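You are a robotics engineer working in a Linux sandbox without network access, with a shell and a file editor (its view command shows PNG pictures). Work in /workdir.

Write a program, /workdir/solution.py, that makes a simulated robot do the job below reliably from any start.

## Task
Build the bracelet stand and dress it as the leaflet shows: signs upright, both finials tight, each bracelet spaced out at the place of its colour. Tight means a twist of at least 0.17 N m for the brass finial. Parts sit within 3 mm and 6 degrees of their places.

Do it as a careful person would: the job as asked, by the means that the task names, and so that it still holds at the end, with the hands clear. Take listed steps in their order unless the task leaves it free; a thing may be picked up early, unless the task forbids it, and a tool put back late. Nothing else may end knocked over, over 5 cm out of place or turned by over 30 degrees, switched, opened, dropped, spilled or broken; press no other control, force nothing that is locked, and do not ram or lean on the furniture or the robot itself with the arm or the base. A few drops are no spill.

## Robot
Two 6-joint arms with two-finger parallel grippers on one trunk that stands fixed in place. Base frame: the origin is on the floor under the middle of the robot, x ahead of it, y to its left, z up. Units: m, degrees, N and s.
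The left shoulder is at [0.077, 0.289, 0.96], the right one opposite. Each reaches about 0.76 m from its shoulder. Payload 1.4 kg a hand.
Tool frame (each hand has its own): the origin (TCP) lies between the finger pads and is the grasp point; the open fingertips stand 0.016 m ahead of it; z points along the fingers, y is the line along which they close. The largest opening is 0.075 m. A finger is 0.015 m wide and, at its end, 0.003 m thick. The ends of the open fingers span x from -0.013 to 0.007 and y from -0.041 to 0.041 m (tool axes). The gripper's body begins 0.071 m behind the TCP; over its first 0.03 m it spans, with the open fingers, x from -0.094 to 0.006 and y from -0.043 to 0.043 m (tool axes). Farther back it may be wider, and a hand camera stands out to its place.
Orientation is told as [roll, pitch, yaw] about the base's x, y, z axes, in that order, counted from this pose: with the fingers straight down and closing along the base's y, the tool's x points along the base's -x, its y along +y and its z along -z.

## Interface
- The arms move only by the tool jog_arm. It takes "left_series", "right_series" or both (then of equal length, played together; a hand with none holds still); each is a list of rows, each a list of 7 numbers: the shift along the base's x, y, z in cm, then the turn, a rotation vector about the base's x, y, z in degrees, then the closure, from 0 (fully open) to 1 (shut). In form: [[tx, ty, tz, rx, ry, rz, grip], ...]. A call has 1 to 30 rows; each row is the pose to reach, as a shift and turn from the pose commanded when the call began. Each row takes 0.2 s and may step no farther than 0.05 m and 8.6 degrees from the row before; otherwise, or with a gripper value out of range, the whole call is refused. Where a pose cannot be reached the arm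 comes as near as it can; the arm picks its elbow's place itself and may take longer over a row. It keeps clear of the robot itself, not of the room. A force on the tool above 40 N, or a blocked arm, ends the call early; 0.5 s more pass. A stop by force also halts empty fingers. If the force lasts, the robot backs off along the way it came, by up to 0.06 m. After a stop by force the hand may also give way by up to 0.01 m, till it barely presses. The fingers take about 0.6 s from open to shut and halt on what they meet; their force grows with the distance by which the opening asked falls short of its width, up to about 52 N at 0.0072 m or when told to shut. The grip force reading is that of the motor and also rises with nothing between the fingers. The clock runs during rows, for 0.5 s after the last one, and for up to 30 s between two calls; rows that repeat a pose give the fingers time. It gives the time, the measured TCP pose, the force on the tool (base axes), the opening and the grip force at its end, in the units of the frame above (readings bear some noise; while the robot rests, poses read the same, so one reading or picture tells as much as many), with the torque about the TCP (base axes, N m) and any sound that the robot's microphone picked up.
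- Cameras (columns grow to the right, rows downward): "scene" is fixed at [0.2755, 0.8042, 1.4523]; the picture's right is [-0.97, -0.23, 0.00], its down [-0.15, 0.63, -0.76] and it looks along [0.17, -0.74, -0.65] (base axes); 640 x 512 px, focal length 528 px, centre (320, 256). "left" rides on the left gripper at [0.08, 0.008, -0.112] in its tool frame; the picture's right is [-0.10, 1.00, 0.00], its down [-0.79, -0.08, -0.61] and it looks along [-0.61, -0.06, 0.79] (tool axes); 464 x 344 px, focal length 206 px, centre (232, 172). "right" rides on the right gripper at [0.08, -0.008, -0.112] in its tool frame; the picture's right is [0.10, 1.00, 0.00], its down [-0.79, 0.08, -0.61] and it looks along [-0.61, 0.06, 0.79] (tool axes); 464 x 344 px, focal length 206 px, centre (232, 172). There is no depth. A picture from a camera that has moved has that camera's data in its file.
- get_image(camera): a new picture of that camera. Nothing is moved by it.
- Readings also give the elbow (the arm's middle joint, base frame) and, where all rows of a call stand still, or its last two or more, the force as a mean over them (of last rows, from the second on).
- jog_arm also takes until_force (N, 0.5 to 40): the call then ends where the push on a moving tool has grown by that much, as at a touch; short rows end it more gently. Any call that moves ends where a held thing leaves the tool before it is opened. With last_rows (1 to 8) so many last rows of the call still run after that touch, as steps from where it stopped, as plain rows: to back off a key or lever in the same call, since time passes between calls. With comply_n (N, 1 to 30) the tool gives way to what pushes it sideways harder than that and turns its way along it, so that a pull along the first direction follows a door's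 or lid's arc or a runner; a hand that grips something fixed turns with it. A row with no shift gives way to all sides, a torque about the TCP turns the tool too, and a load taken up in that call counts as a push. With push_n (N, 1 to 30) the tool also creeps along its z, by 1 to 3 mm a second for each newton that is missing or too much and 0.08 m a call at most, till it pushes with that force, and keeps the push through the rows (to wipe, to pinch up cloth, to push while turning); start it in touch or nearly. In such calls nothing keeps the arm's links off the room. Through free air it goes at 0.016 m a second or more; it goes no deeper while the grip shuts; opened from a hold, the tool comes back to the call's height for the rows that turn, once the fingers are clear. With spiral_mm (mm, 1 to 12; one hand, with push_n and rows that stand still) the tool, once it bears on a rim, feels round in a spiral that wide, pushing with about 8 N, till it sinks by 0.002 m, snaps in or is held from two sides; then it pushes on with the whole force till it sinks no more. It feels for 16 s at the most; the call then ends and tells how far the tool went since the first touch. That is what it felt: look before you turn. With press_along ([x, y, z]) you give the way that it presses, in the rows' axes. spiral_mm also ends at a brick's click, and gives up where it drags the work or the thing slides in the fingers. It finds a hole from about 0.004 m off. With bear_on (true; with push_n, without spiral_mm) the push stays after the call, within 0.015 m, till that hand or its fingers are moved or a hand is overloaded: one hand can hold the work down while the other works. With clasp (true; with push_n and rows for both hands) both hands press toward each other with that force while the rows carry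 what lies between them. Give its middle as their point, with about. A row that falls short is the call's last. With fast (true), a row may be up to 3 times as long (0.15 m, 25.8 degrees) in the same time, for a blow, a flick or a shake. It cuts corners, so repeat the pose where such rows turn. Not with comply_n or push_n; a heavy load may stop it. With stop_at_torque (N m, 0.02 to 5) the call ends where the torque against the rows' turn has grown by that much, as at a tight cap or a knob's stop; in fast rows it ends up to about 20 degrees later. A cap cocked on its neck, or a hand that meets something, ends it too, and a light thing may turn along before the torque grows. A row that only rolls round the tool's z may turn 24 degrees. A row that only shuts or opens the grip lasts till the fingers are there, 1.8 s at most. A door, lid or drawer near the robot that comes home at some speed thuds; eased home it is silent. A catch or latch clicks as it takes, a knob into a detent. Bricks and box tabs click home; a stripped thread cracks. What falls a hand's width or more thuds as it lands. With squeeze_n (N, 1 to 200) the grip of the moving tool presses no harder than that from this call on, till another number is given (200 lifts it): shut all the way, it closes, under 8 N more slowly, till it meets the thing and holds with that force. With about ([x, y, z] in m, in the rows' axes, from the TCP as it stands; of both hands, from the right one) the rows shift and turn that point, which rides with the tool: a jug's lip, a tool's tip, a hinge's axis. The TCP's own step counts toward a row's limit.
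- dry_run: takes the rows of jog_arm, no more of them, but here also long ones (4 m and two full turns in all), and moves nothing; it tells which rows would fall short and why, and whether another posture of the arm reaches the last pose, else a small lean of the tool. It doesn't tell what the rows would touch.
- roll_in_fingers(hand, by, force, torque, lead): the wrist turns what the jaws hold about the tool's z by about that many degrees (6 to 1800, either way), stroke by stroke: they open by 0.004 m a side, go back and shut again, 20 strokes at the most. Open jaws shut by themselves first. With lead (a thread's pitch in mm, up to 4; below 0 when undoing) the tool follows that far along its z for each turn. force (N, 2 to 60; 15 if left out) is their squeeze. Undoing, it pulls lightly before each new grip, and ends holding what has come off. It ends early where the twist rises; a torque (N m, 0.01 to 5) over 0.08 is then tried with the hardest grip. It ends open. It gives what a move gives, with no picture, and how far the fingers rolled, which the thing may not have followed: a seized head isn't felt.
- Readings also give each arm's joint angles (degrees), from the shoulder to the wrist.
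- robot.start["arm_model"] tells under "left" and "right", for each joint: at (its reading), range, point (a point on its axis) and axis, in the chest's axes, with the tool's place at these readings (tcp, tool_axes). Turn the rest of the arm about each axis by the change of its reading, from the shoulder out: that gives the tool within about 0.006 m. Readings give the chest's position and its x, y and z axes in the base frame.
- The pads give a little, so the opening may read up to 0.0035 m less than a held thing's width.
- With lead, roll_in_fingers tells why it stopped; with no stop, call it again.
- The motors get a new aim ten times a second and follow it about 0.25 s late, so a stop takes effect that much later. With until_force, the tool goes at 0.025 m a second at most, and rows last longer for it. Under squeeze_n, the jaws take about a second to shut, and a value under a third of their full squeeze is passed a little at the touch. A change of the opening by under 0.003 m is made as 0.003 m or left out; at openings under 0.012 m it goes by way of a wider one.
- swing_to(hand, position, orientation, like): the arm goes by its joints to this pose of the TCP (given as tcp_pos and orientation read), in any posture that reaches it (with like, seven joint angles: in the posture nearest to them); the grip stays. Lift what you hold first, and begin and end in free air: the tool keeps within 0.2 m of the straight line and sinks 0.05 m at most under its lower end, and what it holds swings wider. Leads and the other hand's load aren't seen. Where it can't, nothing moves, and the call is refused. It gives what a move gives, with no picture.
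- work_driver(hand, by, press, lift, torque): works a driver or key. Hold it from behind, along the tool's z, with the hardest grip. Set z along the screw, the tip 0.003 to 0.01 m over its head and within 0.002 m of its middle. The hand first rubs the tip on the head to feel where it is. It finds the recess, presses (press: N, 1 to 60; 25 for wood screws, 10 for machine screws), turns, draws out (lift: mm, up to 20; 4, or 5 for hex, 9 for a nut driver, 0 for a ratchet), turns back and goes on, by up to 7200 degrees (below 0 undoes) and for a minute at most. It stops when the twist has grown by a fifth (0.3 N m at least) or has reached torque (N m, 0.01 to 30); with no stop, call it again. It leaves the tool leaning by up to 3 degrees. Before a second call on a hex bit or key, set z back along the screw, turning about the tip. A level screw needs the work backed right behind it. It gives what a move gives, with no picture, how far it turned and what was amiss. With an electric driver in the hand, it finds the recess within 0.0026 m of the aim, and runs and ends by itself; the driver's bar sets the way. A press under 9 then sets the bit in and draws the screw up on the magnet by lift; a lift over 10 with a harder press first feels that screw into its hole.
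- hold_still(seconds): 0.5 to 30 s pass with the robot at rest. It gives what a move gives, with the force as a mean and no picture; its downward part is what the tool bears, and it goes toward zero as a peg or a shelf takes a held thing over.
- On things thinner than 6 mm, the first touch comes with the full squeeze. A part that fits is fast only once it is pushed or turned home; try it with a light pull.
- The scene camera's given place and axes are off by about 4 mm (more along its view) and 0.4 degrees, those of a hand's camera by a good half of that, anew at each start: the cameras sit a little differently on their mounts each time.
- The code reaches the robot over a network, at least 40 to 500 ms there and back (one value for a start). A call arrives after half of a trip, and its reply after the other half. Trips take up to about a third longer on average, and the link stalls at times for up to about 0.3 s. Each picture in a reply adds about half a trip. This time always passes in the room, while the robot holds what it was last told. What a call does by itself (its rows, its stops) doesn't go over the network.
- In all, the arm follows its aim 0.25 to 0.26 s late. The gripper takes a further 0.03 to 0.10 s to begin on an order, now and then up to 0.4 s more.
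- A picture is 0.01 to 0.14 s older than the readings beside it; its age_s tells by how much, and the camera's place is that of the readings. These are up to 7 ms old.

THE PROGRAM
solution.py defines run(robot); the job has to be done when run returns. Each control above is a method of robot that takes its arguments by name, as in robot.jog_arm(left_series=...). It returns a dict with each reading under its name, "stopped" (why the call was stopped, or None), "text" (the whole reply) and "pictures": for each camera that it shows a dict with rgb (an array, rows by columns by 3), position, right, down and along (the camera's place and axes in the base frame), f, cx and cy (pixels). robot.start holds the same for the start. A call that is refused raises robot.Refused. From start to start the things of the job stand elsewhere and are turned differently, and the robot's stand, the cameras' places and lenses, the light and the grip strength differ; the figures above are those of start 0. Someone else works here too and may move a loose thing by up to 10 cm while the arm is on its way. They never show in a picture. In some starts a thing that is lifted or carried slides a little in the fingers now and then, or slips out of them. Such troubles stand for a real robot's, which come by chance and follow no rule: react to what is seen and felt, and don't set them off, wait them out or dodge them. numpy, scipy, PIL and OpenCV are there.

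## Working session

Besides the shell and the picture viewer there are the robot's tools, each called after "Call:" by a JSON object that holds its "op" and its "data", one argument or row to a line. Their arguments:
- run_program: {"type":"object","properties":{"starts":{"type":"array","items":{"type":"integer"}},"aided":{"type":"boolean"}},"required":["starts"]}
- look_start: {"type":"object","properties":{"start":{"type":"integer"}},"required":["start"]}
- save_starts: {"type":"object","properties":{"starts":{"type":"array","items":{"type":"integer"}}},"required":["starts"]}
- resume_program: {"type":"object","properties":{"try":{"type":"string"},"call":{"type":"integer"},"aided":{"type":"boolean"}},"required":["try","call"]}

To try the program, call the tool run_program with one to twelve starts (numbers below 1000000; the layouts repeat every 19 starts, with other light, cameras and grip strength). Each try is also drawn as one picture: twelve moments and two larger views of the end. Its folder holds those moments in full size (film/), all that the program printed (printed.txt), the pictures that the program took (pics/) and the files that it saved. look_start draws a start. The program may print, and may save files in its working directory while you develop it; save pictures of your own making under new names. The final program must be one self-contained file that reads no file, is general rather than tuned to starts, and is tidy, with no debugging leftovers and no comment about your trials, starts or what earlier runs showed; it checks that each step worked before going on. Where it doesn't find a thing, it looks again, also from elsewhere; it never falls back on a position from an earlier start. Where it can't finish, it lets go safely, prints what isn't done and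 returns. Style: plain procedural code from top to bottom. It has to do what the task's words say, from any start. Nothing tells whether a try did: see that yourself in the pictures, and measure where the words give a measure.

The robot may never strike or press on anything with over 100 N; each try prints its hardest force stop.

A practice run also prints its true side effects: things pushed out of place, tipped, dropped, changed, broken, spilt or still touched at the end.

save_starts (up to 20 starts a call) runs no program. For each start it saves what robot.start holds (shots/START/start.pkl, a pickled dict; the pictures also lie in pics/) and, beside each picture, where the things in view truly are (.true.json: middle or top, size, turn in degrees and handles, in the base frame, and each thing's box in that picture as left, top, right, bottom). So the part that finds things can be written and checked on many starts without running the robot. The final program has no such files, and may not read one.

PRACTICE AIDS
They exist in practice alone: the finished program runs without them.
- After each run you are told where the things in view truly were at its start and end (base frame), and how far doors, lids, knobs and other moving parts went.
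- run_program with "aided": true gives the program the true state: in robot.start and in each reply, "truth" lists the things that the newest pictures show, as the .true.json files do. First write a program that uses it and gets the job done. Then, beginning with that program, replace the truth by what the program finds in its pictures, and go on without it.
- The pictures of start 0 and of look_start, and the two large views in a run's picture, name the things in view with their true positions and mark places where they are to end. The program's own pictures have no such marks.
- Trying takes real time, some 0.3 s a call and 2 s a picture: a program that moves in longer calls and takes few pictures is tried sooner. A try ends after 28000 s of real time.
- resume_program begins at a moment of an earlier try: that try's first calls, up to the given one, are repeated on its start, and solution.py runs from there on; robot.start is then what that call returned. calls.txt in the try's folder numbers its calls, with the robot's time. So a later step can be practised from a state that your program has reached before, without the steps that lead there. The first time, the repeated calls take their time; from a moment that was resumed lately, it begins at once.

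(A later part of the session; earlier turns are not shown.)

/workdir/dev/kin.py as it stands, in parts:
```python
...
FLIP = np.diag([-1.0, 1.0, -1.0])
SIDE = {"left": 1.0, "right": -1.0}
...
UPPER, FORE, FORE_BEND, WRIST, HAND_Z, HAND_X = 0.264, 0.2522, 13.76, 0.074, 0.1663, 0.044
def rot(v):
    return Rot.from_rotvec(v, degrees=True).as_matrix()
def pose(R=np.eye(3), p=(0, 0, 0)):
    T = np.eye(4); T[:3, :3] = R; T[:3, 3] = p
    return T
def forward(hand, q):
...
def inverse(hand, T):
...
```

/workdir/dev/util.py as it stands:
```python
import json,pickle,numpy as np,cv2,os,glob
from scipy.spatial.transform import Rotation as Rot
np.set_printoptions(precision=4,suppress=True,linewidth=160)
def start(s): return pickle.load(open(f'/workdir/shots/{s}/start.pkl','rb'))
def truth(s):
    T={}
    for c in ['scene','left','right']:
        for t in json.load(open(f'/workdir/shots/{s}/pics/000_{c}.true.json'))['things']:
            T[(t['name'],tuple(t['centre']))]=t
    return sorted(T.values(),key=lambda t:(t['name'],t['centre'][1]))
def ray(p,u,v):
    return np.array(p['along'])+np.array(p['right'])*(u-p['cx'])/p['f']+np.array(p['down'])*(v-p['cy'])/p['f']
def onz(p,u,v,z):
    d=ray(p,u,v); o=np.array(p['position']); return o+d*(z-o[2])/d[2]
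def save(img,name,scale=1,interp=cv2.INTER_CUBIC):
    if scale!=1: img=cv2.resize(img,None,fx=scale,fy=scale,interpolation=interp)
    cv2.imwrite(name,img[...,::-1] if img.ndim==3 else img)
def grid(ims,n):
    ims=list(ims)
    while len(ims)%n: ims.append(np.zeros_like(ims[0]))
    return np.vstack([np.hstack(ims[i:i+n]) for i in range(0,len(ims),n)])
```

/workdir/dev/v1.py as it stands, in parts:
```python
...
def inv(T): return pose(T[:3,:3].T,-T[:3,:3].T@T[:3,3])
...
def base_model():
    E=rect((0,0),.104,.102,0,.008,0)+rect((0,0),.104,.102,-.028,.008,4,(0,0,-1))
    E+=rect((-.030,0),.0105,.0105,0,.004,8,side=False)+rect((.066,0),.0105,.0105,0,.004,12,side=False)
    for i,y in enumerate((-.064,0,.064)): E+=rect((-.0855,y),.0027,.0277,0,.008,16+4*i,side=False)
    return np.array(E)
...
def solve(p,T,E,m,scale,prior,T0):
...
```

```bash
cd /workdir/dev; sed -i 's/-.0855,y),.0027,.0277/-.086,y),.0026,.0277/; s/,.0105,.0105,/,.0104,.0104,/g' v1.py; python3 v1.py >/dev/null; cat > an4.py <<'E'
from v1 import *
from scipy.optimize import least_squares
res=pickle.load(open('/tmp/res.pkl','rb'))
np.set_printoptions(precision=2,linewidth=200)
def tcp(r,h): return pose(Rot.from_euler('xyz',r[h+'_orientation'],degrees=True).as_matrix()@FLIP,r[h+'_tcp_pos'])
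CAM={}
for h in SIDE:
    Ts=[inv(tcp(x['read'],h))@x['C'] for s in res for x in res[s] if x['h']==h]
    CAM[h]=pose(Rot.from_matrix([T[:3,:3] for T in Ts]).mean().as_matrix(),np.mean([T[:3,3] for T in Ts],0))
    print(h,np.round(Rot.from_matrix(CAM[h][:3,:3]).as_rotvec(degrees=True),3).tolist(),np.round(CAM[h][:3,3],5).tolist(),np.std([T[:3,3]*1000 for T in Ts],0))
def grav(h,q):
    def U(q):
        a=np.radians; e=UPPER*np.cos(a(q[1])); w=e+FORE*np.cos(a(q[1]+q[2]-FORE_BEND)); T=forward(h,q)
        g=(T@[-.044,0,-.11,1])[2]-.96; W=(T@[-.044,0,-.166,1])[2]-.96
        return 9.81*(1.47*e/2+0.98*(e+w)/2+0.47*(w+W)/2+0.4*W+0.6*g)
    return np.array([(U(q+d*.01)-U(q-d*.01))/np.radians(.02) for d in np.eye(6)])
if __name__=='__main__':
 for s in res:
  for h in SIDE:
    X=[x for x in res[s] if x['h']==h and x['inl']>.88]
    for x in X:
        x['q']=inverse(h,x['C']@inv(CAM[h])); x['tau']=grav(h,x['q'])
        cov=np.linalg.inv(x['Hs']*0.1)+np.diag([.0002**2]*3+[np.radians(.05)**2]*3); x['L']=np.linalg.cholesky(np.linalg.inv(cov)).T
    def err(p,x,mode):
        q=x['q']+p[:6]+(p[6:12]*np.sign(x['dq']) if 'b' in mode else 0)+(p[12:18]*x['tau'] if 'c' in mode else 0)+(p[27:33]*np.tanh(x['tau']/.1) if 'g' in mode else 0)
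        C=forward(h,q)@CAM[h]@pose(rot(p[18:21]),p[21:24]/1000)
        B=x['B']@pose(rot([0,0,p[24]]),[p[25]/1000,p[26]/1000,0])
        D=x['T']@inv(inv(C)@B); return np.r_[D[:3,3],Rot.from_matrix(D[:3,:3]).as_rotvec()],(inv(C@x['T'])@B)[:3,3]
    sig=np.r_[[3]*6,[1]*6,[1]*6,[.3]*3,[2]*3,.5,.5,.5,[1]*6]
    for mode in ('','c','cb','cbg'):
        f=least_squares(lambda p:np.concatenate([x['L']@err(p,x,mode)[0] for x in X]+[p/sig]),np.zeros(33),loss='soft_l1')
        p=f.x; e=np.array([err(p,x,mode)[0] for x in X]); eb=np.array([err(p,x,mode)[1] for x in X])
        print(s,h,mode,len(X),round(f.cost),'rms cam',np.std(e[:,:3],0)*1000,np.degrees(np.std(e[:,3:],0)),'base',np.std(eb,0)*1000)
    print('    off',p[:6],'bl',p[6:12],'\n    cmp',p[12:18],'gs',p[27:],'cam',p[18:24],'B',p[24:27])
E
python3 an4.py
```

```text
left [-28.46, -31.362, 91.732] [0.07936, 0.00789, -0.11271] [0.36 0.35 0.23]
right [-30.569, -27.699, 81.059] [0.07963, -0.00818, -0.11191] [0.84 0.72 0.46]
0 left  41 172 rms cam [1.02 1.03 0.92] [0.16 0.25 0.18] base [1.06 1.18 0.76]
0 left c 41 169 rms cam [0.94 0.98 0.87] [0.16 0.24 0.18] base [1.01 1.16 0.75]
0 left cb 41 60 rms cam [0.86 0.98 0.57] [0.17 0.18 0.13] base [0.56 0.47 0.39]
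0 left cbg 41 58 rms cam [0.88 0.99 0.56] [0.18 0.18 0.13] base [0.54 0.47 0.39]
    off [-0.08  0.07 -0.31  0.11 -0.42 -3.52] bl [-0.16 -0.08  0.   -0.01 -0.07 -0.1 ] 
    cmp [ 0.   -0.03 -0.1  -0.03  0.06 -0.  ] gs [-0.   -0.01  0.03 -0.26 -0.21  0.  ] cam [ 0.07  0.04  0.2  -3.17  1.89  2.67] B [-0.49 -3.02  0.75]
0 right  43 195 rms cam [1.29 2.2  1.21] [0.45 0.28 0.17] base [0.96 1.15 0.88]
0 right c 43 181 rms cam [1.15 2.05 1.24] [0.4  0.26 0.16] base [0.92 1.12 0.84]
0 right cb 43 103 rms cam [1.05 2.08 1.18] [0.42 0.24 0.14] base [0.45 0.78 0.56]
0 right cbg 43 91 rms cam [1.07 2.06 1.24] [0.41 0.25 0.14] base [0.38 0.72 0.63]
    off [ 0.04 -0.56  0.12  0.27  0.45  0.74] bl [-0.14 -0.07 -0.02 -0.05 -0.06 -0.06] 
    cmp [ 0.   -0.05 -0.04 -0.47  0.32  0.  ] gs [ 0.    0.06 -0.01 -0.19 -0.26  0.  ] cam [-0.27 -0.07 -0.03 -0.27 -2.76 -0.68] B [-0.39 -3.56 -0.33]
15 left  39 195 rms cam [1.59 2.18 1.43] [0.45 0.34 0.34] base [1.14 1.17 0.77]
15 left c 39 148 rms cam [1.45 2.41 1.34] [0.48 0.3  0.27] base [0.86 0.99 0.63]
15 left cb 39 97 rms cam [1.45 2.62 1.36] [0.49 0.27 0.28] base [0.65 0.63 0.54]
15 left cbg 39 86 rms cam [1.47 2.55 1.34] [0.47 0.26 0.28] base [0.47 0.63 0.46]
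    off [-1.23 -0.37 -0.06  0.14 -1.83  1.21] bl [-0.15 -0.07 -0.03 -0.05 -0.1  -0.08] 
    cmp [ 0.   -0.06 -0.05 -0.4   0.6   0.  ] gs [-0.    0.04  0.01 -0.17 -0.24  0.  ] cam [-0.04  0.11  0.05  0.27 -0.76  1.73] B [ 0.62  0.22 -0.05]
15 right  43 168 rms cam [1.34 2.11 1.1 ] [0.37 0.27 0.2 ] base [1.06 0.76 0.84]
15 right c 43 149 rms cam [1.42 1.97 1.23] [0.36 0.3  0.19] base [1.04 0.7  0.67]
15 right cb 43 95 rms cam [1.22 1.84 1.09] [0.36 0.25 0.17] base [0.71 0.53 0.54]
15 right cbg 43 93 rms cam [1.23 1.87 1.11] [0.36 0.25 0.17] base [0.66 0.53 0.54]
    off [ 0.13 -0.69  0.5  -1.53 -0.63 -0.12] bl [-0.11 -0.06 -0.02 -0.02 -0.11 -0.08] 
    cmp [ 0.   -0.08 -0.02 -0.24  1.87  0.  ] gs [ 0.    0.08 -0.06 -0.02 -0.35  0.  ] cam [ 0.14 -0.17 -0.21  1.13  0.16 -1.36] B [ 0.11 -0.5  -1.78]
7 left  35 121 rms cam [0.86 1.28 0.91] [0.23 0.17 0.19] base [0.75 1.   0.84]
7 left c 35 103 rms cam [1.15 1.08 0.74] [0.18 0.2  0.19] base [0.69 0.98 0.62]
7 left cb 35 76 rms cam [1.07 1.06 0.63] [0.18 0.16 0.16] base [0.57 0.72 0.43]
7 left cbg 35 75 rms cam [1.1  1.07 0.62] [0.18 0.16 0.16] base [0.54 0.73 0.44]
    off [-0.42 -1.35  1.87 -1.95 -1.    1.22] bl [-0.11 -0.05 -0.01 -0.03 -0.06 -0.07] 
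    cmp [ 0.   -0.09  0.2  -0.46 -0.45 -0.  ] gs [ 0.    0.14 -0.18  0.38 -0.15  0.  ] cam [-0.32  0.04  0.08 -1.17  0.18 -2.9 ] B [ 0.16  6.72 -0.63]
7 right  40 196 rms cam [1.53 2.61 1.07] [0.5  0.21 0.26] base [1.24 1.14 0.79]
7 right c 40 183 rms cam [1.58 2.59 1.01] [0.49 0.25 0.25] base [1.15 1.17 0.78]
7 right cb 40 105 rms cam [1.28 2.2  0.87] [0.44 0.21 0.23] base [0.59 0.75 0.64]
7 right cbg 40 103 rms cam [1.29 2.23 0.86] [0.45 0.21 0.23] base [0.56 0.76 0.61]
    off [ 0.8   0.12 -1.08  0.35  1.68 -5.33] bl [-0.15 -0.11 -0.01 -0.08 -0.1  -0.1 ] 
    cmp [ 0.   -0.02 -0.14 -0.25  0.22  0.  ] gs [-0.   -0.01  0.11 -0.09 -0.04  0.  ] cam [-0.13 -0.2  -0.27  0.66 -0.32 -0.34] B [ 0.64 -0.56 -0.43]
16 left  36 112 rms cam [0.98 1.04 0.87] [0.17 0.17 0.2 ] base [0.75 1.09 0.62]
16 left c 36 101 rms cam [0.98 1.2  0.75] [0.2  0.17 0.16] base [0.58 1.05 0.59]
16 left cb 36 43 rms cam [0.67 0.84 0.56] [0.15 0.12 0.1 ] base [0.44 0.45 0.41]
16 left cbg 36 37 rms cam [0.75 1.02 0.54] [0.19 0.13 0.11] base [0.38 0.43 0.37]
    off [-1.81  0.32 -0.53  1.48 -2.73  3.21] bl [-0.16 -0.06 -0.03 -0.05 -0.05 -0.05] 
    cmp [-0.   -0.02 -0.07 -0.13 -0.59 -0.  ] gs [-0.   -0.04  0.06 -0.16  0.    0.  ] cam [-0.37 -0.15 -0.15 -0.05 -0.32 -2.79] B [ 0.96 -0.68  0.13]
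16 right  43 231 rms cam [1.08 1.46 1.22] [0.26 0.25 0.18] base [1.39 1.21 1.03]
16 right c 43 196 rms cam [1.1  1.47 1.15] [0.3  0.26 0.18] base [1.2  1.33 1.02]
16 right cb 43 111 rms cam [0.96 1.42 1.06] [0.27 0.21 0.13] base [0.76 0.71 0.83]
16 right cbg 43 109 rms cam [0.94 1.45 1.06] [0.28 0.2  0.14] base [0.76 0.67 0.8 ]
    off [-0.42  0.82  0.04  3.07  1.14  0.39] bl [-0.18 -0.1  -0.01 -0.01 -0.14 -0.16] 
    cmp [-0.   -0.02  0.17 -0.79  0.8  -0.  ] gs [ 0.   -0.09 -0.   -0.19 -0.16  0.  ] cam [-0.21 -0.24 -0.16  0.02  0.85 -0.02] B [-0.98 -5.63 -1.69]
```

```bash
cd /workdir/dev
cat > an5.py <<'E'
from an4 import *
for s in res:
  for h in SIDE:
    X=[x for x in res[s] if x['h']==h]
    Ts=[inv(tcp(x['read'],h))@x['C'] for x in X]
    qj=np.array([np.delete(x['read'][h+'_joint angles'],2) for x in X])
    Tj=[inv(forward(h,q))@tcp(x['read'],h) for q,x in zip(qj,X)]
    print(s,h,np.mean([T[:3,3]*1000 for T in Ts],0),np.std([T[:3,3]*1000 for T in Ts],0),Rot.from_matrix([T[:3,:3] for T in Ts]).mean().as_rotvec(degrees=True),'fk-vs-tcp',np.mean([T[:3,3]*1000 for T in Tj],0),np.std([T[:3,3]*1000 for T in Tj],0))
import kin
def fwd(hand,q,g):
    s=SIDE[hand]; R=rot([g[3],g[4],0])@rot([0,0,-s*q[0]])
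    p=np.array([0.06,0.3*s,0.96])+g[:3]/1000+R@[0.02,0,0]
    p=p+R@rot([0,q[1],0])@[0,0,UPPER+g[5]/1000]; p=p+R@rot([0,q[1]+q[2]-FORE_BEND,0])@[0,0,FORE+g[6]/1000]
    R=R@rot([0,q[1]+q[2]+q[3],0]); p=p+R@[0,0,WRIST+g[7]/1000]
    R=R@rot([-s*(q[4]-90),0,0])@rot([0,0,-s*q[5]])
    return pose(R,p+R@[HAND_X,0,HAND_Z])
for s in res:
  for h in SIDE:
    X=[x for x in res[s] if x['h']==h and x['inl']>.88]
    Ts=[inv(tcp(x['read'],h))@x['C'] for x in X]
    M=pose(Rot.from_matrix([T[:3,:3] for T in Ts]).mean().as_matrix(),np.median([T[:3,3] for T in Ts],0))
    for x in X:
        x['q']=inverse(h,x['C']@inv(M)); x['tau']=grav(h,x['q'])
        cov=np.linalg.inv(x['Hs']*0.1)+np.diag([.0002**2]*3+[np.radians(.05)**2]*3); x['L']=np.linalg.cholesky(np.linalg.inv(cov)).T
        x['side']=np.where(np.abs(x['tau'])>np.array([9,.3,.3,.1,.1,.1]),np.sign(x['tau']),np.sign(x['dq']))
    def err(p,x):
        q=x['q']+p[:6]+p[6:12]*np.sign(x['dq'])+p[12:18]*x['tau']+p[27:33]*np.tanh(x['tau']/.1)
        C=fwd(h,q,p[33:])@M@pose(rot(p[18:21]),p[21:24]/1000)
        B=x['B']@pose(rot([0,0,p[24]]),[p[25]/1000,p[26]/1000,0])
        D=x['T']@inv(inv(C)@B); return np.r_[D[:3,3],Rot.from_matrix(D[:3,:3]).as_rotvec()],(inv(C@x['T'])@B)[:3,3]
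    sig=np.r_[[3]*6,[1]*6,[.3]*6,[.3]*3,[2]*3,.4,.4,.4,[.3]*6,[3]*3,.3,.3,[2]*3]
    f=least_squares(lambda p:np.concatenate([x['L']@err(p,x)[0] for x in X]+[p/sig]),np.zeros(41),loss='soft_l1')
    p=f.x; eb=np.array([err(p,x)[1] for x in X])
    print(s,h,round(f.cost),np.std(eb,0)*1000,'off',p[:6],'cmp',p[13:17],'gs',p[28:32],'\n      camT',p[21:24],'B',p[24:27],'mount',p[33:38],'len',p[38:])
E
python3 an5.py
```

```text
left [-28.46, -31.362, 91.732] [0.07936, 0.00789, -0.11271] [0.36 0.35 0.23]
right [-30.569, -27.699, 81.059] [0.07963, -0.00818, -0.11191] [0.84 0.72 0.46]
0 left [  79.22    8.07 -112.84] [0.4  0.31 0.19] [-28.47 -31.36  91.79] fk-vs-tcp [ 0.06 -0.07  0.02] [0.24 0.27 0.25]
0 right [  79.86   -8.41 -112.26] [1.04 0.73 0.35] [-30.59 -27.72  81.1 ] fk-vs-tcp [ 0.01 -0.01 -0.01] [0.21 0.23 0.22]
15 left [  79.59    7.83 -112.63] [0.25 0.28 0.18] [-28.44 -31.39  91.76] fk-vs-tcp [ 0.02 -0.01  0.02] [0.22 0.23 0.22]
15 right [  79.28   -8.35 -111.64] [0.59 0.52 0.32] [-30.53 -27.71  81.09] fk-vs-tcp [-0.04  0.01 -0.03] [0.24 0.27 0.27]
7 left [  79.43    7.8  -112.82] [0.27 0.27 0.18] [-28.46 -31.33  91.63] fk-vs-tcp [0.03 0.03 0.06] [0.27 0.22 0.23]
7 right [  79.22   -8.33 -111.54] [0.76 0.62 0.33] [-30.57 -27.65  80.99] fk-vs-tcp [-0.02  0.02  0.01] [0.27 0.26 0.24]
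16 left [  79.22    7.84 -112.56] [0.34 0.44 0.2 ] [-28.47 -31.37  91.73] fk-vs-tcp [-0.05 -0.02  0.02] [0.22 0.25 0.22]
16 right [  80.18   -7.59 -112.21] [0.43 0.66 0.27] [-30.58 -27.71  81.05] fk-vs-tcp [-0.02 -0.05 -0.  ] [0.28 0.24 0.23]
0 left 42 [0.49 0.46 0.28] off [-0.36  0.44 -0.46  0.29 -0.6  -3.45] cmp [-0.03 -0.1  -0.14 -0.  ] gs [-0.    0.   -0.21 -0.24] 
      camT [-3.    1.67  3.01] B [-0.24 -0.01  0.04] mount [ 0.72 -2.69 -0.    0.07 -0.52] len [0.67 0.43 0.35]
0 right 50 [0.37 0.68 0.38] off [ 0.23  0.93 -0.22  0.24  0.3   0.88] cmp [-0.03 -0.06 -0.22 -0.03] gs [-0.01  0.   -0.18 -0.21] 
      camT [-0.65 -2.46 -1.73] B [-0.25 -0.04  0.01] mount [ 2.6  -0.32  0.61 -0.15 -1.03] len [ 0.7   0.27 -0.04]
15 left 40 [0.34 0.59 0.32] off [-0.76  0.18 -0.28  0.24 -2.05  1.26] cmp [-0.06 -0.08 -0.19  0.04] gs [-0.    0.   -0.16 -0.1 ] 
      camT [0.57 0.72 1.1 ] B [ 0.11 -0.    0.02] mount [-0.04  1.44 -2.5   0.33 -1.04] len [ 0.2   1.1  -0.29]
15 right 53 [0.56 0.49 0.29] off [ 0.04 -0.16  0.3  -1.8  -0.85  0.01] cmp [-0.05 -0.05 -0.1   0.12] gs [ 0.   -0.   -0.13 -0.13] 
      camT [ 0.87 -0.3  -0.2 ] B [ 0.08 -0.04 -0.04] mount [-4.36 -2.59  1.12 -0.3  -0.66] len [ 0.63  1.06 -0.12]
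7 left 47 [0.51 0.66 0.34] off [-0.25 -0.14  0.56 -2.29 -1.31  1.4 ] cmp [-0.04  0.   -0.28 -0.07] gs [ 0.   -0.01  0.02 -0.22] 
      camT [-0.87  0.26 -2.63] B [ 0.    0.05 -0.04] mount [-7.47  3.55 -0.16  0.12 -0.74] len [ 0.08  0.23 -0.74]
7 right 60 [0.48 0.69 0.3 ] off [ 0.6   0.52 -0.49  0.46  1.48 -5.26] cmp [-0.04 -0.05 -0.26 -0.05] gs [-0.01  0.   -0.1  -0.24] 
      camT [ 0.08  0.23 -0.21] B [ 0.45  0.01 -0.04] mount [-0.43  3.16 -2.9   0.01 -1.33] len [ 0.11  0.76 -0.57]
16 left 26 [0.3  0.38 0.3 ] off [-1.3   0.16 -0.14  1.59 -2.86  3.32] cmp [-0.04 -0.02 -0.14 -0.18] gs [-0.   0.  -0.2 -0.1] 
      camT [ 0.21  0.36 -2.84] B [ 0.52 -0.03 -0.03] mount [ 2.41  2.42 -1.62  0.21 -0.45] len [0.78 0.61 0.6 ]
16 right 65 [0.67 0.69 0.4 ] off [-0.13  0.91 -0.42  3.1   0.84  0.6 ] cmp [-0.04  0.02 -0.34  0.17] gs [-0.01  0.   -0.44 -0.18] 
      camT [-0.35  0.27  0.5 ] B [-0.75 -0.05  0.  ] mount [ 6.98 -0.09 -1.39 -0.16 -0.82] len [ 1.12  1.46 -1.12]
```

```bash
cd /workdir/dev; cat > an6.py <<'E'
import io,contextlib
with contextlib.redirect_stdout(io.StringIO()): from an4 import *
def fwd(hand,q,g):
    s=SIDE[hand]; R=rot([g[3],g[4],0])@rot([0,0,-s*q[0]])
    p=np.array([0.06,0.3*s,0.96])+g[:3]/1000+R@[0.02,0,0]
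    p=p+R@rot([0,q[1],0])@[0,0,UPPER+g[5]/1000]; p=p+R@rot([0,q[1]+q[2]-FORE_BEND,0])@[0,0,FORE+g[6]/1000]
    R=R@rot([0,q[1]+q[2]+q[3],0]); p=p+R@[0,0,WRIST+g[7]/1000]
    R=R@rot([-s*(q[4]-90),0,0])@rot([0,0,-s*q[5]])
    return pose(R,p+R@[HAND_X,0,HAND_Z])
Q0=np.array([30,30,85,45,90,0])
for s in res:
  for h in SIDE:
    X=[x for x in res[s] if x['h']==h and x['inl']>.88]
    M=CAM[h]
    for x in X:
        x['q']=inverse(h,x['C']@inv(M)); x['tau']=grav(h,x['q'])
        cov=np.linalg.inv(x['Hs']*0.1)+np.diag([.0002**2]*3+[np.radians(.05)**2]*3); x['L']=np.linalg.cholesky(np.linalg.inv(cov)).T
    def err(p,x):
        q=x['q']+p[:6]+p[6:12]*np.sign(x['dq'])+p[12:18]*x['tau']+p[27:33]*np.tanh(x['tau']/.1)+p[41:47]*(x['q']-Q0)/57
        C=fwd(h,q,p[33:41])@M@pose(rot(p[18:21]),p[21:24]/1000)
        B=x['B']@pose(rot([0,0,p[24]]),[p[25]/1000,p[26]/1000,0])
        D=x['T']@inv(inv(C)@B); return np.r_[D[:3,3],Rot.from_matrix(D[:3,:3]).as_rotvec()],(inv(C@x['T'])@B)[:3,3]
    f0=lambda p:np.concatenate([x['L']@err(p,x)[0] for x in X])
    sig=np.r_[[3]*6,[1]*6,[.3]*6,[.3]*3,[2]*3,.4,.4,.4,[.3]*6,[5]*3,1,1,[2]*3,[1]*6]
    p0=np.zeros(47)
    for it in range(2):
        r0=f0(p0); J=np.array([(f0(p0+d*.01)-r0)/.01 for d in np.eye(47)]).T
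        if it==0: p0=p0-np.linalg.solve(J.T@J+np.diag(sig**-2.),J.T@r0)
    out=[]
    for name,idx in (('none',[]),('trans',[33,34,35]),('tilt',[36,37]),('len',[38,39,40]),('gain',range(41,47)),('tr+tilt',range(33,38)),('all',range(33,47))):
        sg=sig.copy(); sg[33:]=1e-5; sg[list(idx)]=sig[list(idx)]
        f=least_squares(lambda z:np.r_[r0+J@(z*sg-p0),z],np.zeros(47),jac=lambda z:np.r_[J*sg,np.eye(47)],loss='soft_l1')
        out.append(f'{name} {f.cost:.0f}')
        if name=='tr+tilt': keep=f.x*sg
    print(s,h,out,keep[33:38],keep[:6])
E
python3 an6.py
```

```text
0 left ['none 60', 'trans 51', 'tilt 46', 'len 57', 'gain 54', 'tr+tilt 42', 'all 41'] [ 0.69 -4.02  0.13  0.06 -0.53] [-0.46  0.49 -0.36  0.24 -0.59 -3.46]
0 right ['none 95', 'trans 85', 'tilt 52', 'len 92', 'gain 92', 'tr+tilt 48', 'all 46'] [ 3.53 -0.88  1.2  -0.17 -1.04] [ 0.35  0.98 -0.19  0.13  0.29  0.89]
15 left ['none 88', 'trans 83', 'tilt 40', 'len 86', 'gain 84', 'tr+tilt 38', 'all 36'] [ 0.74  1.3  -3.11  0.42 -0.97] [-0.7   0.22 -0.14  0.31 -2.05  1.26]
15 right ['none 95', 'trans 90', 'tilt 61', 'len 95', 'gain 91', 'tr+tilt 53', 'all 50'] [-4.01 -1.88  1.11 -0.35 -0.62] [ 0.01  0.03  0.33 -1.81 -0.85 -0.  ]
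7 left ['none 80', 'trans 61', 'tilt 63', 'len 76', 'gain 78', 'tr+tilt 44', 'all 42'] [-7.68  3.93  0.61 -0.01 -0.92] [-0.23  0.18  0.52 -2.37 -1.32  1.4 ]
7 right ['none 103', 'trans 99', 'tilt 60', 'len 103', 'gain 101', 'tr+tilt 57', 'all 56'] [-1.07  5.14 -2.93  0.02 -1.35] [ 0.36  0.63 -0.48  0.46  1.48 -5.26]
16 left ['none 38', 'trans 34', 'tilt 27', 'len 37', 'gain 35', 'tr+tilt 25', 'all 21'] [ 3.66  4.31 -1.94  0.18 -0.53] [-1.    0.47 -0.15  1.58 -2.86  3.32]
16 right ['none 115', 'trans 97', 'tilt 83', 'len 105', 'gain 109', 'tr+tilt 65', 'all 60'] [11.42 -1.06 -0.66 -0.36 -0.67] [0.26 0.52 0.03 2.98 0.81 0.6 ]
```

```bash
cd /workdir
mkdir -p dev/src; cat > dev/src/p1_arm.py <<'E'
# ---------------------------------------------------------------- poses

def rot(turn):
    """Rotation matrix (or matrices) of a rotation vector in degrees."""
    return Rotation.from_rotvec(np.asarray(turn, float), degrees=True).as_matrix()


def turn_of(R):
    return Rotation.from_matrix(R[..., :3, :3]).as_rotvec(degrees=True)


def pose(R=np.eye(3), p=(0, 0, 0)):
    R, p = np.asarray(R, float), np.asarray(p, float)
    T = np.zeros(np.broadcast_shapes(R.shape[:-2], p.shape[:-1]) + (4, 4))
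    T[..., :3, :3], T[..., :3, 3], T[..., 3, 3] = R, p, 1
    return T


def shift(x=0.0, y=0.0, z=0.0):
    return pose(p=(x, y, z))


def spin(x=0.0, y=0.0, z=0.0):
    return pose(rot((x, y, z)))


def inv(T):
    R = np.swapaxes(T[..., :3, :3], -1, -2)
    return pose(R, -np.einsum("...ij,...j->...i", R, T[..., :3, 3]))


def put(T, points):
    """Points (n, 3) carried by a pose, or by each of many poses."""
    return np.asarray(points, float) @ np.swapaxes(T[..., :3, :3], -1, -2) + T[..., None, :3, 3]


def moved(T, step):
    return pose(T[..., :3, :3], T[..., :3, 3] + step)


def turned(T, turn, about):
    R = rot(turn)
    return pose(R @ T[:3, :3], about + R @ (T[:3, 3] - about))


def blend(A, B, parts):
    """Poses at the given fractions of the straight way from A to B."""
    parts = np.asarray(parts, float)[:, None]
    return pose(rot(parts * turn_of(B @ inv(A))) @ A[:3, :3], A[:3, 3] + parts * (B[:3, 3] - A[:3, 3]))


def gap(A, B):
    """Distance and angle between two poses."""
    return (np.linalg.norm(A[..., :3, 3] - B[..., :3, 3], axis=-1),
            np.linalg.norm(turn_of(A @ inv(B)), axis=-1))


def yaw_of(T):
    return np.degrees(np.arctan2(T[1, 0], T[0, 0]))


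def wrap(angle, period=360.0):
    return (angle + period / 2) % period - period / 2


def unit(v):
    return v / np.maximum(np.linalg.norm(v, axis=-1, keepdims=True), 1e-12)


def downward(heading=0.0, tilt=0.0, lean=0.0):
    """Tool with the fingers down, tilted toward its heading and leant about its own x."""
    return spin(z=heading) @ spin(y=180 - tilt) @ spin(x=lean)


# ---------------------------------------------------------------- kinematics

SIDE = {"left": 1.0, "right": -1.0}
OTHER = {"left": "right", "right": "left"}
JOINT_RANGE = np.array([[-148, 173], [-88, 118], [2, 175], [-88, 88], [2, 178], [-118, 118]], float)
UPPER_ARM, FOREARM, FOREARM_BEND, WRIST = 0.264, 0.2522, 13.76, 0.074
HAND = np.array([0.044, 0.0, 0.1663])
FULL_OPEN = 0.075
CAMERA_MOUNT = {"left": pose(rot([-28.46, -31.36, 91.73]), [0.0795, 0.0079, -0.1127]),
                "right": pose(rot([-30.57, -27.70, 81.06]), [0.0795, -0.0081, -0.1118])}


def shoulder(hand):
    return np.array([0.06, 0.3 * SIDE[hand], 0.96])


def about_axis(axis, angle):
    c, s = np.cos(np.radians(angle)), np.sin(np.radians(angle))
    i, j = (axis + 1) % 3, (axis + 2) % 3
    R = np.zeros(np.shape(angle) + (3, 3))
    R[..., axis, axis], R[..., i, i], R[..., j, j], R[..., i, j], R[..., j, i] = 1, c, c, -s, s
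    return R


def chain(hand, q):
    """Elbow, wrist pitch joint, wrist frame and tool pose for joint angles (..., 6)."""
    s, q = SIDE[hand], np.moveaxis(np.asarray(q, float), -1, 0)
    R = about_axis(2, -s * q[0])
    elbow = shoulder(hand) + 0.02 * R[..., 0] + UPPER_ARM * (R @ about_axis(1, q[1]))[..., 2]
    knuckle = elbow + FOREARM * (R @ about_axis(1, q[1] + q[2] - FOREARM_BEND))[..., 2]
    R = R @ about_axis(1, q[1] + q[2] + q[3])
    wrist = pose(R, knuckle + WRIST * R[..., 2])
    R = R @ about_axis(0, -s * (q[4] - 90)) @ about_axis(2, -s * q[5])
    return elbow, knuckle, wrist, pose(R, wrist[..., :3, 3] + R @ HAND)


def forward(hand, q):
    return chain(hand, q)[3]


def inverse(hand, T):
    """Joint angles (elbow up) for tool poses; NaN where the arm is too short."""
    s = SIDE[hand]
    w = np.moveaxis(T[..., :3, 3] - T[..., :3, :3] @ HAND - shoulder(hand), -1, 0)
    heading = np.degrees(np.arctan2(w[1], w[0]))
    A = about_axis(2, -heading) @ T[..., :3, :3]
    pitch = np.arctan2(A[..., 0, 2], A[..., 2, 2]) % (2 * np.pi)
    swing = np.degrees(np.arcsin(np.clip(-A[..., 1, 2], -1, 1)))
    roll = np.degrees(np.arctan2(A[..., 1, 0], A[..., 1, 1]))
    r, z = np.hypot(w[0], w[1]) - 0.02 - WRIST * np.sin(pitch), w[2] - WRIST * np.cos(pitch)
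    c = (r * r + z * z - UPPER_ARM ** 2 - FOREARM ** 2) / (2 * UPPER_ARM * FOREARM)
    bend = np.where(np.abs(c) <= 1, np.arccos(np.clip(c, -1, 1)), np.nan)
    lean = np.degrees(np.arctan2(r, z) - np.arctan2(FOREARM * np.sin(bend), UPPER_ARM + FOREARM * np.cos(bend)))
    elbow = np.degrees(bend) + FOREARM_BEND
    return np.stack([-s * heading, lean, elbow, np.degrees(pitch) - lean - elbow, 90 - s * swing, -s * roll], -1)


def jacobian(hand, q):
    """Tool shift (m) and turn (rad) for each radian of each joint."""
    T = forward(hand, np.vstack([q, q + 0.01 * np.eye(6)]))
    return np.vstack([(T[1:, :3, 3] - T[0, :3, 3]).T, np.radians(turn_of(T[1:] @ inv(T[0]))).T]) / np.radians(0.01)


def weight_torque(hand, q):
    """Torque (N m) with which each joint holds the arm up."""
    steps = np.asarray(q)[..., None, :] + np.vstack([np.zeros(6), 0.01 * np.eye(6)])
    elbow, knuckle, wrist, tool = chain(hand, steps)
    body = put(tool, [[-0.044, 0, -0.11]])[..., 0, 2]
    height = 1.22 * elbow[..., 2] + 0.72 * knuckle[..., 2] + 0.64 * wrist[..., 2, 3] + 0.6 * body
    return 9.81 * (height[..., 1:] - height[..., :1]) / np.radians(0.01)
E
cat > dev/ex4.py <<'E'
import pickle
LOG=[]; MOV=[]
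ARM={}
BAND=np.array([0.5,0.75,0.75,0.9,0.7,0.95]); BAND_LOAD=np.array([0,0.09,0.07,0.15,0.15,0])
def tcp(r,h): return pose(Rotation.from_euler('xyz',r[h+'_orientation'],degrees=True).as_matrix()@np.diag([-1.,1,-1]),r[h+'_tcp_pos'])
def run(robot):
    def note(r):
        for h in SIDE:
            q=inverse(h,tcp(r,h)); a=ARM.setdefault(h,dict(q=q,way=np.zeros(6),cmd=q))
            a['way']=np.where(np.abs(q-a['q'])>0.15,np.sign(q-a['q']),a['way']); a['q']=q; a['w']=r[h+'_width']
    note(robot.start)
    def swing(h,T):
        r=robot.swing_to(hand=h,position=T[:3,3].tolist(),orientation=Rotation.from_matrix(T[:3,:3]@np.diag([-1.,1,-1])).as_euler('xyz',degrees=True).tolist())
        note(r); ARM[h]['cmd']=inverse(h,T)
    def play(h,Q,grip):
        a=ARM[h]; rows=[]; prev=a['cmd']
        for q in Q:
            d,ang=gap(forward(h,prev),forward(h,q)); n=int(max(d/0.045,ang/7.8))+1
            rows+=[prev+(q-prev)*k/n for k in range(1,n+1)]; prev=q
        for i in range(0,len(rows),30):
            T0=forward(h,a['cmd']); T=forward(h,np.array(rows[i:i+30]))
            r=robot.jog_arm(**{h+'_series':np.c_[100*(T[:,:3,3]-T0[:3,3]),turn_of(T@inv(T0)),np.full(len(T),grip)].tolist()})
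            a['cmd']=rows[i:i+30][-1]; note(r)
            if r['stopped'] or 'short' in r['text']: print(r['text'][-300:])
    def goq(h,q,grip,relax=True,tag=''):
        a=ARM[h]; q0=a['q'].copy(); d,ang=gap(forward(h,q0),forward(h,q)); n=int(max(d/0.04,ang/7))+1
        band=BAND+BAND_LOAD*np.abs(weight_torque(h,q))
        lead=band*np.where(np.abs(q-q0)>0.06,np.sign(q-q0),0)
        Q=[q0+(q-q0)*k/n+lead for k in list(range(1,n+1))+[n,n,n]]+([q] if relax else [])
        play(h,Q,grip); MOV.append(dict(h=h,q0=q0,goal=q,q=a['q'].copy(),lead=lead,tag=tag,tau=weight_torque(h,q)))
    def snap(c):
        r=robot.get_image(camera=c); p=r['pictures'][c]; p['cam']=c
        if c in ARM: p.update({k:np.copy(v) for k,v in ARM[c].items()})
        LOG.append(p)
    home={h:moved(downward(55*SIDE[h],10),[0.17,0.5*SIDE[h],1.05]) for h in SIDE}
    for h in SIDE: swing(h,moved(downward(0,0),[0.24,0.5*SIDE[h],1.02]))
    for h in SIDE: goq(h,inverse(h,home[h]),0)
    snap('scene')
    for h,s in SIDE.items():
        for i,(x,y,z,head,tilt,lean) in enumerate([(.25,.52,1.02,0,-4,0),(.25,.28,1.02,0,-4,0),(.25,.05,1.02,0,0,0),(.42,.07,1.03,0,22,0),(.42,.32,1.03,0,15,0),(.42,.55,1.03,0,20,0),(.56,.42,1.04,-15,38,0),
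                  (.52,.2,1.03,-75,25,-20),(.4,.2,1.03,-95,25,0),(.3,.15,1.03,-50,20,0),(.36,.0,1.06,30,10,25),(.3,.12,1.06,15,25,25),(.45,.3,1.03,70,10,20)]):
            q=inverse(h,moved(downward(head*s,tilt,-lean*s),[x,y*s,z]))
            if np.isnan(q).any(): print('no',h,i); continue
            g=0 if i in(3,4) else 1
            goq(h,q,g,relax=i%3>0); snap(h)
            if i==4:
                for k in range(3): goq(h,q,1,tag='fix')
                snap(h)
            if i in (3,7,8,9,10):
                for k in range(2): goq(h,q,g,tag='fix',relax=i%2>0)
                snap(h)
        goq(h,inverse(h,home[h]),0)
    pickle.dump((LOG,MOV),open('log.pkl','wb'))
E
cat > dev/src/p0_head.py <<'E'
import numpy as np
import cv2
from scipy.optimize import least_squares, linear_sum_assignment
from scipy.spatial.transform import Rotation


E
cat dev/src/p0_head.py dev/src/p1_arm.py dev/ex4.py > solution.py; python3 - <<'E'
exec(open('/workdir/solution.py').read())
np.set_printoptions(precision=0,suppress=True)
for h,s in SIDE.items():
  for i,(x,y,z,head,tilt,lean) in enumerate([(.17,.5,1.05,55,10,0),(.25,.52,1.02,0,-4,0),(.25,.28,1.02,0,-4,0),(.25,.05,1.02,0,0,0),(.42,.07,1.03,0,22,0),(.42,.32,1.03,0,15,0),(.42,.55,1.03,0,20,0),(.56,.42,1.04,-15,38,0),
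                  (.52,.2,1.03,-75,25,-20),(.4,.2,1.03,-95,25,0),(.3,.15,1.03,-50,20,0),(.36,.0,1.06,30,10,25),(.3,.12,1.06,15,25,25),(.45,.3,1.03,70,10,20)]):
    T=moved(downward(head*s,tilt,-lean*s),[x,y*s,z])
    if h=='left': print(i-1,inverse(h,T),T[:3,2].round(2).tolist())
E
```

```text
-1 [-61.  -7.  94.  83.  89.  -6.] [0.1, 0.14, -0.98]
0 [-42.  14.  80.  89.  93. -42.] [-0.07, 0.0, -1.0]
1 [  5.  -4. 100.  88.  90.   5.] [-0.07, 0.0, -1.0]
2 [47. 16. 77. 87. 90. 47.] [0.0, 0.0, -1.0]
3 [ 34.  29.  57.  76. 102.  32.] [0.37, 0.0, -0.93]
4 [-3. 17. 73. 75. 89. -3.] [0.26, 0.0, -0.97]
5 [-36.  35.  46.  82.  78. -34.] [0.34, 0.0, -0.94]
6 [-18.  37.  46.  64.  71. -27.] [0.59, -0.16, -0.79]
7 [  7.  nan  nan  nan  60. -76.] [-0.23, -0.47, -0.85]
8 [ 11.  18.  72.  87.  65. -83.] [-0.04, -0.42, -0.91]
9 [ 31.  -5.  98.  68.  84. -18.] [0.22, -0.26, -0.94]
10 [ 45.  nan  nan  nan 105.  80.] [-0.08, 0.44, -0.89]
11 [ 47.  24.  60. 109. 122.  72.] [0.26, 0.51, -0.82]
12 [  1.  nan  nan  nan 106.  75.] [-0.27, 0.27, -0.93]
```

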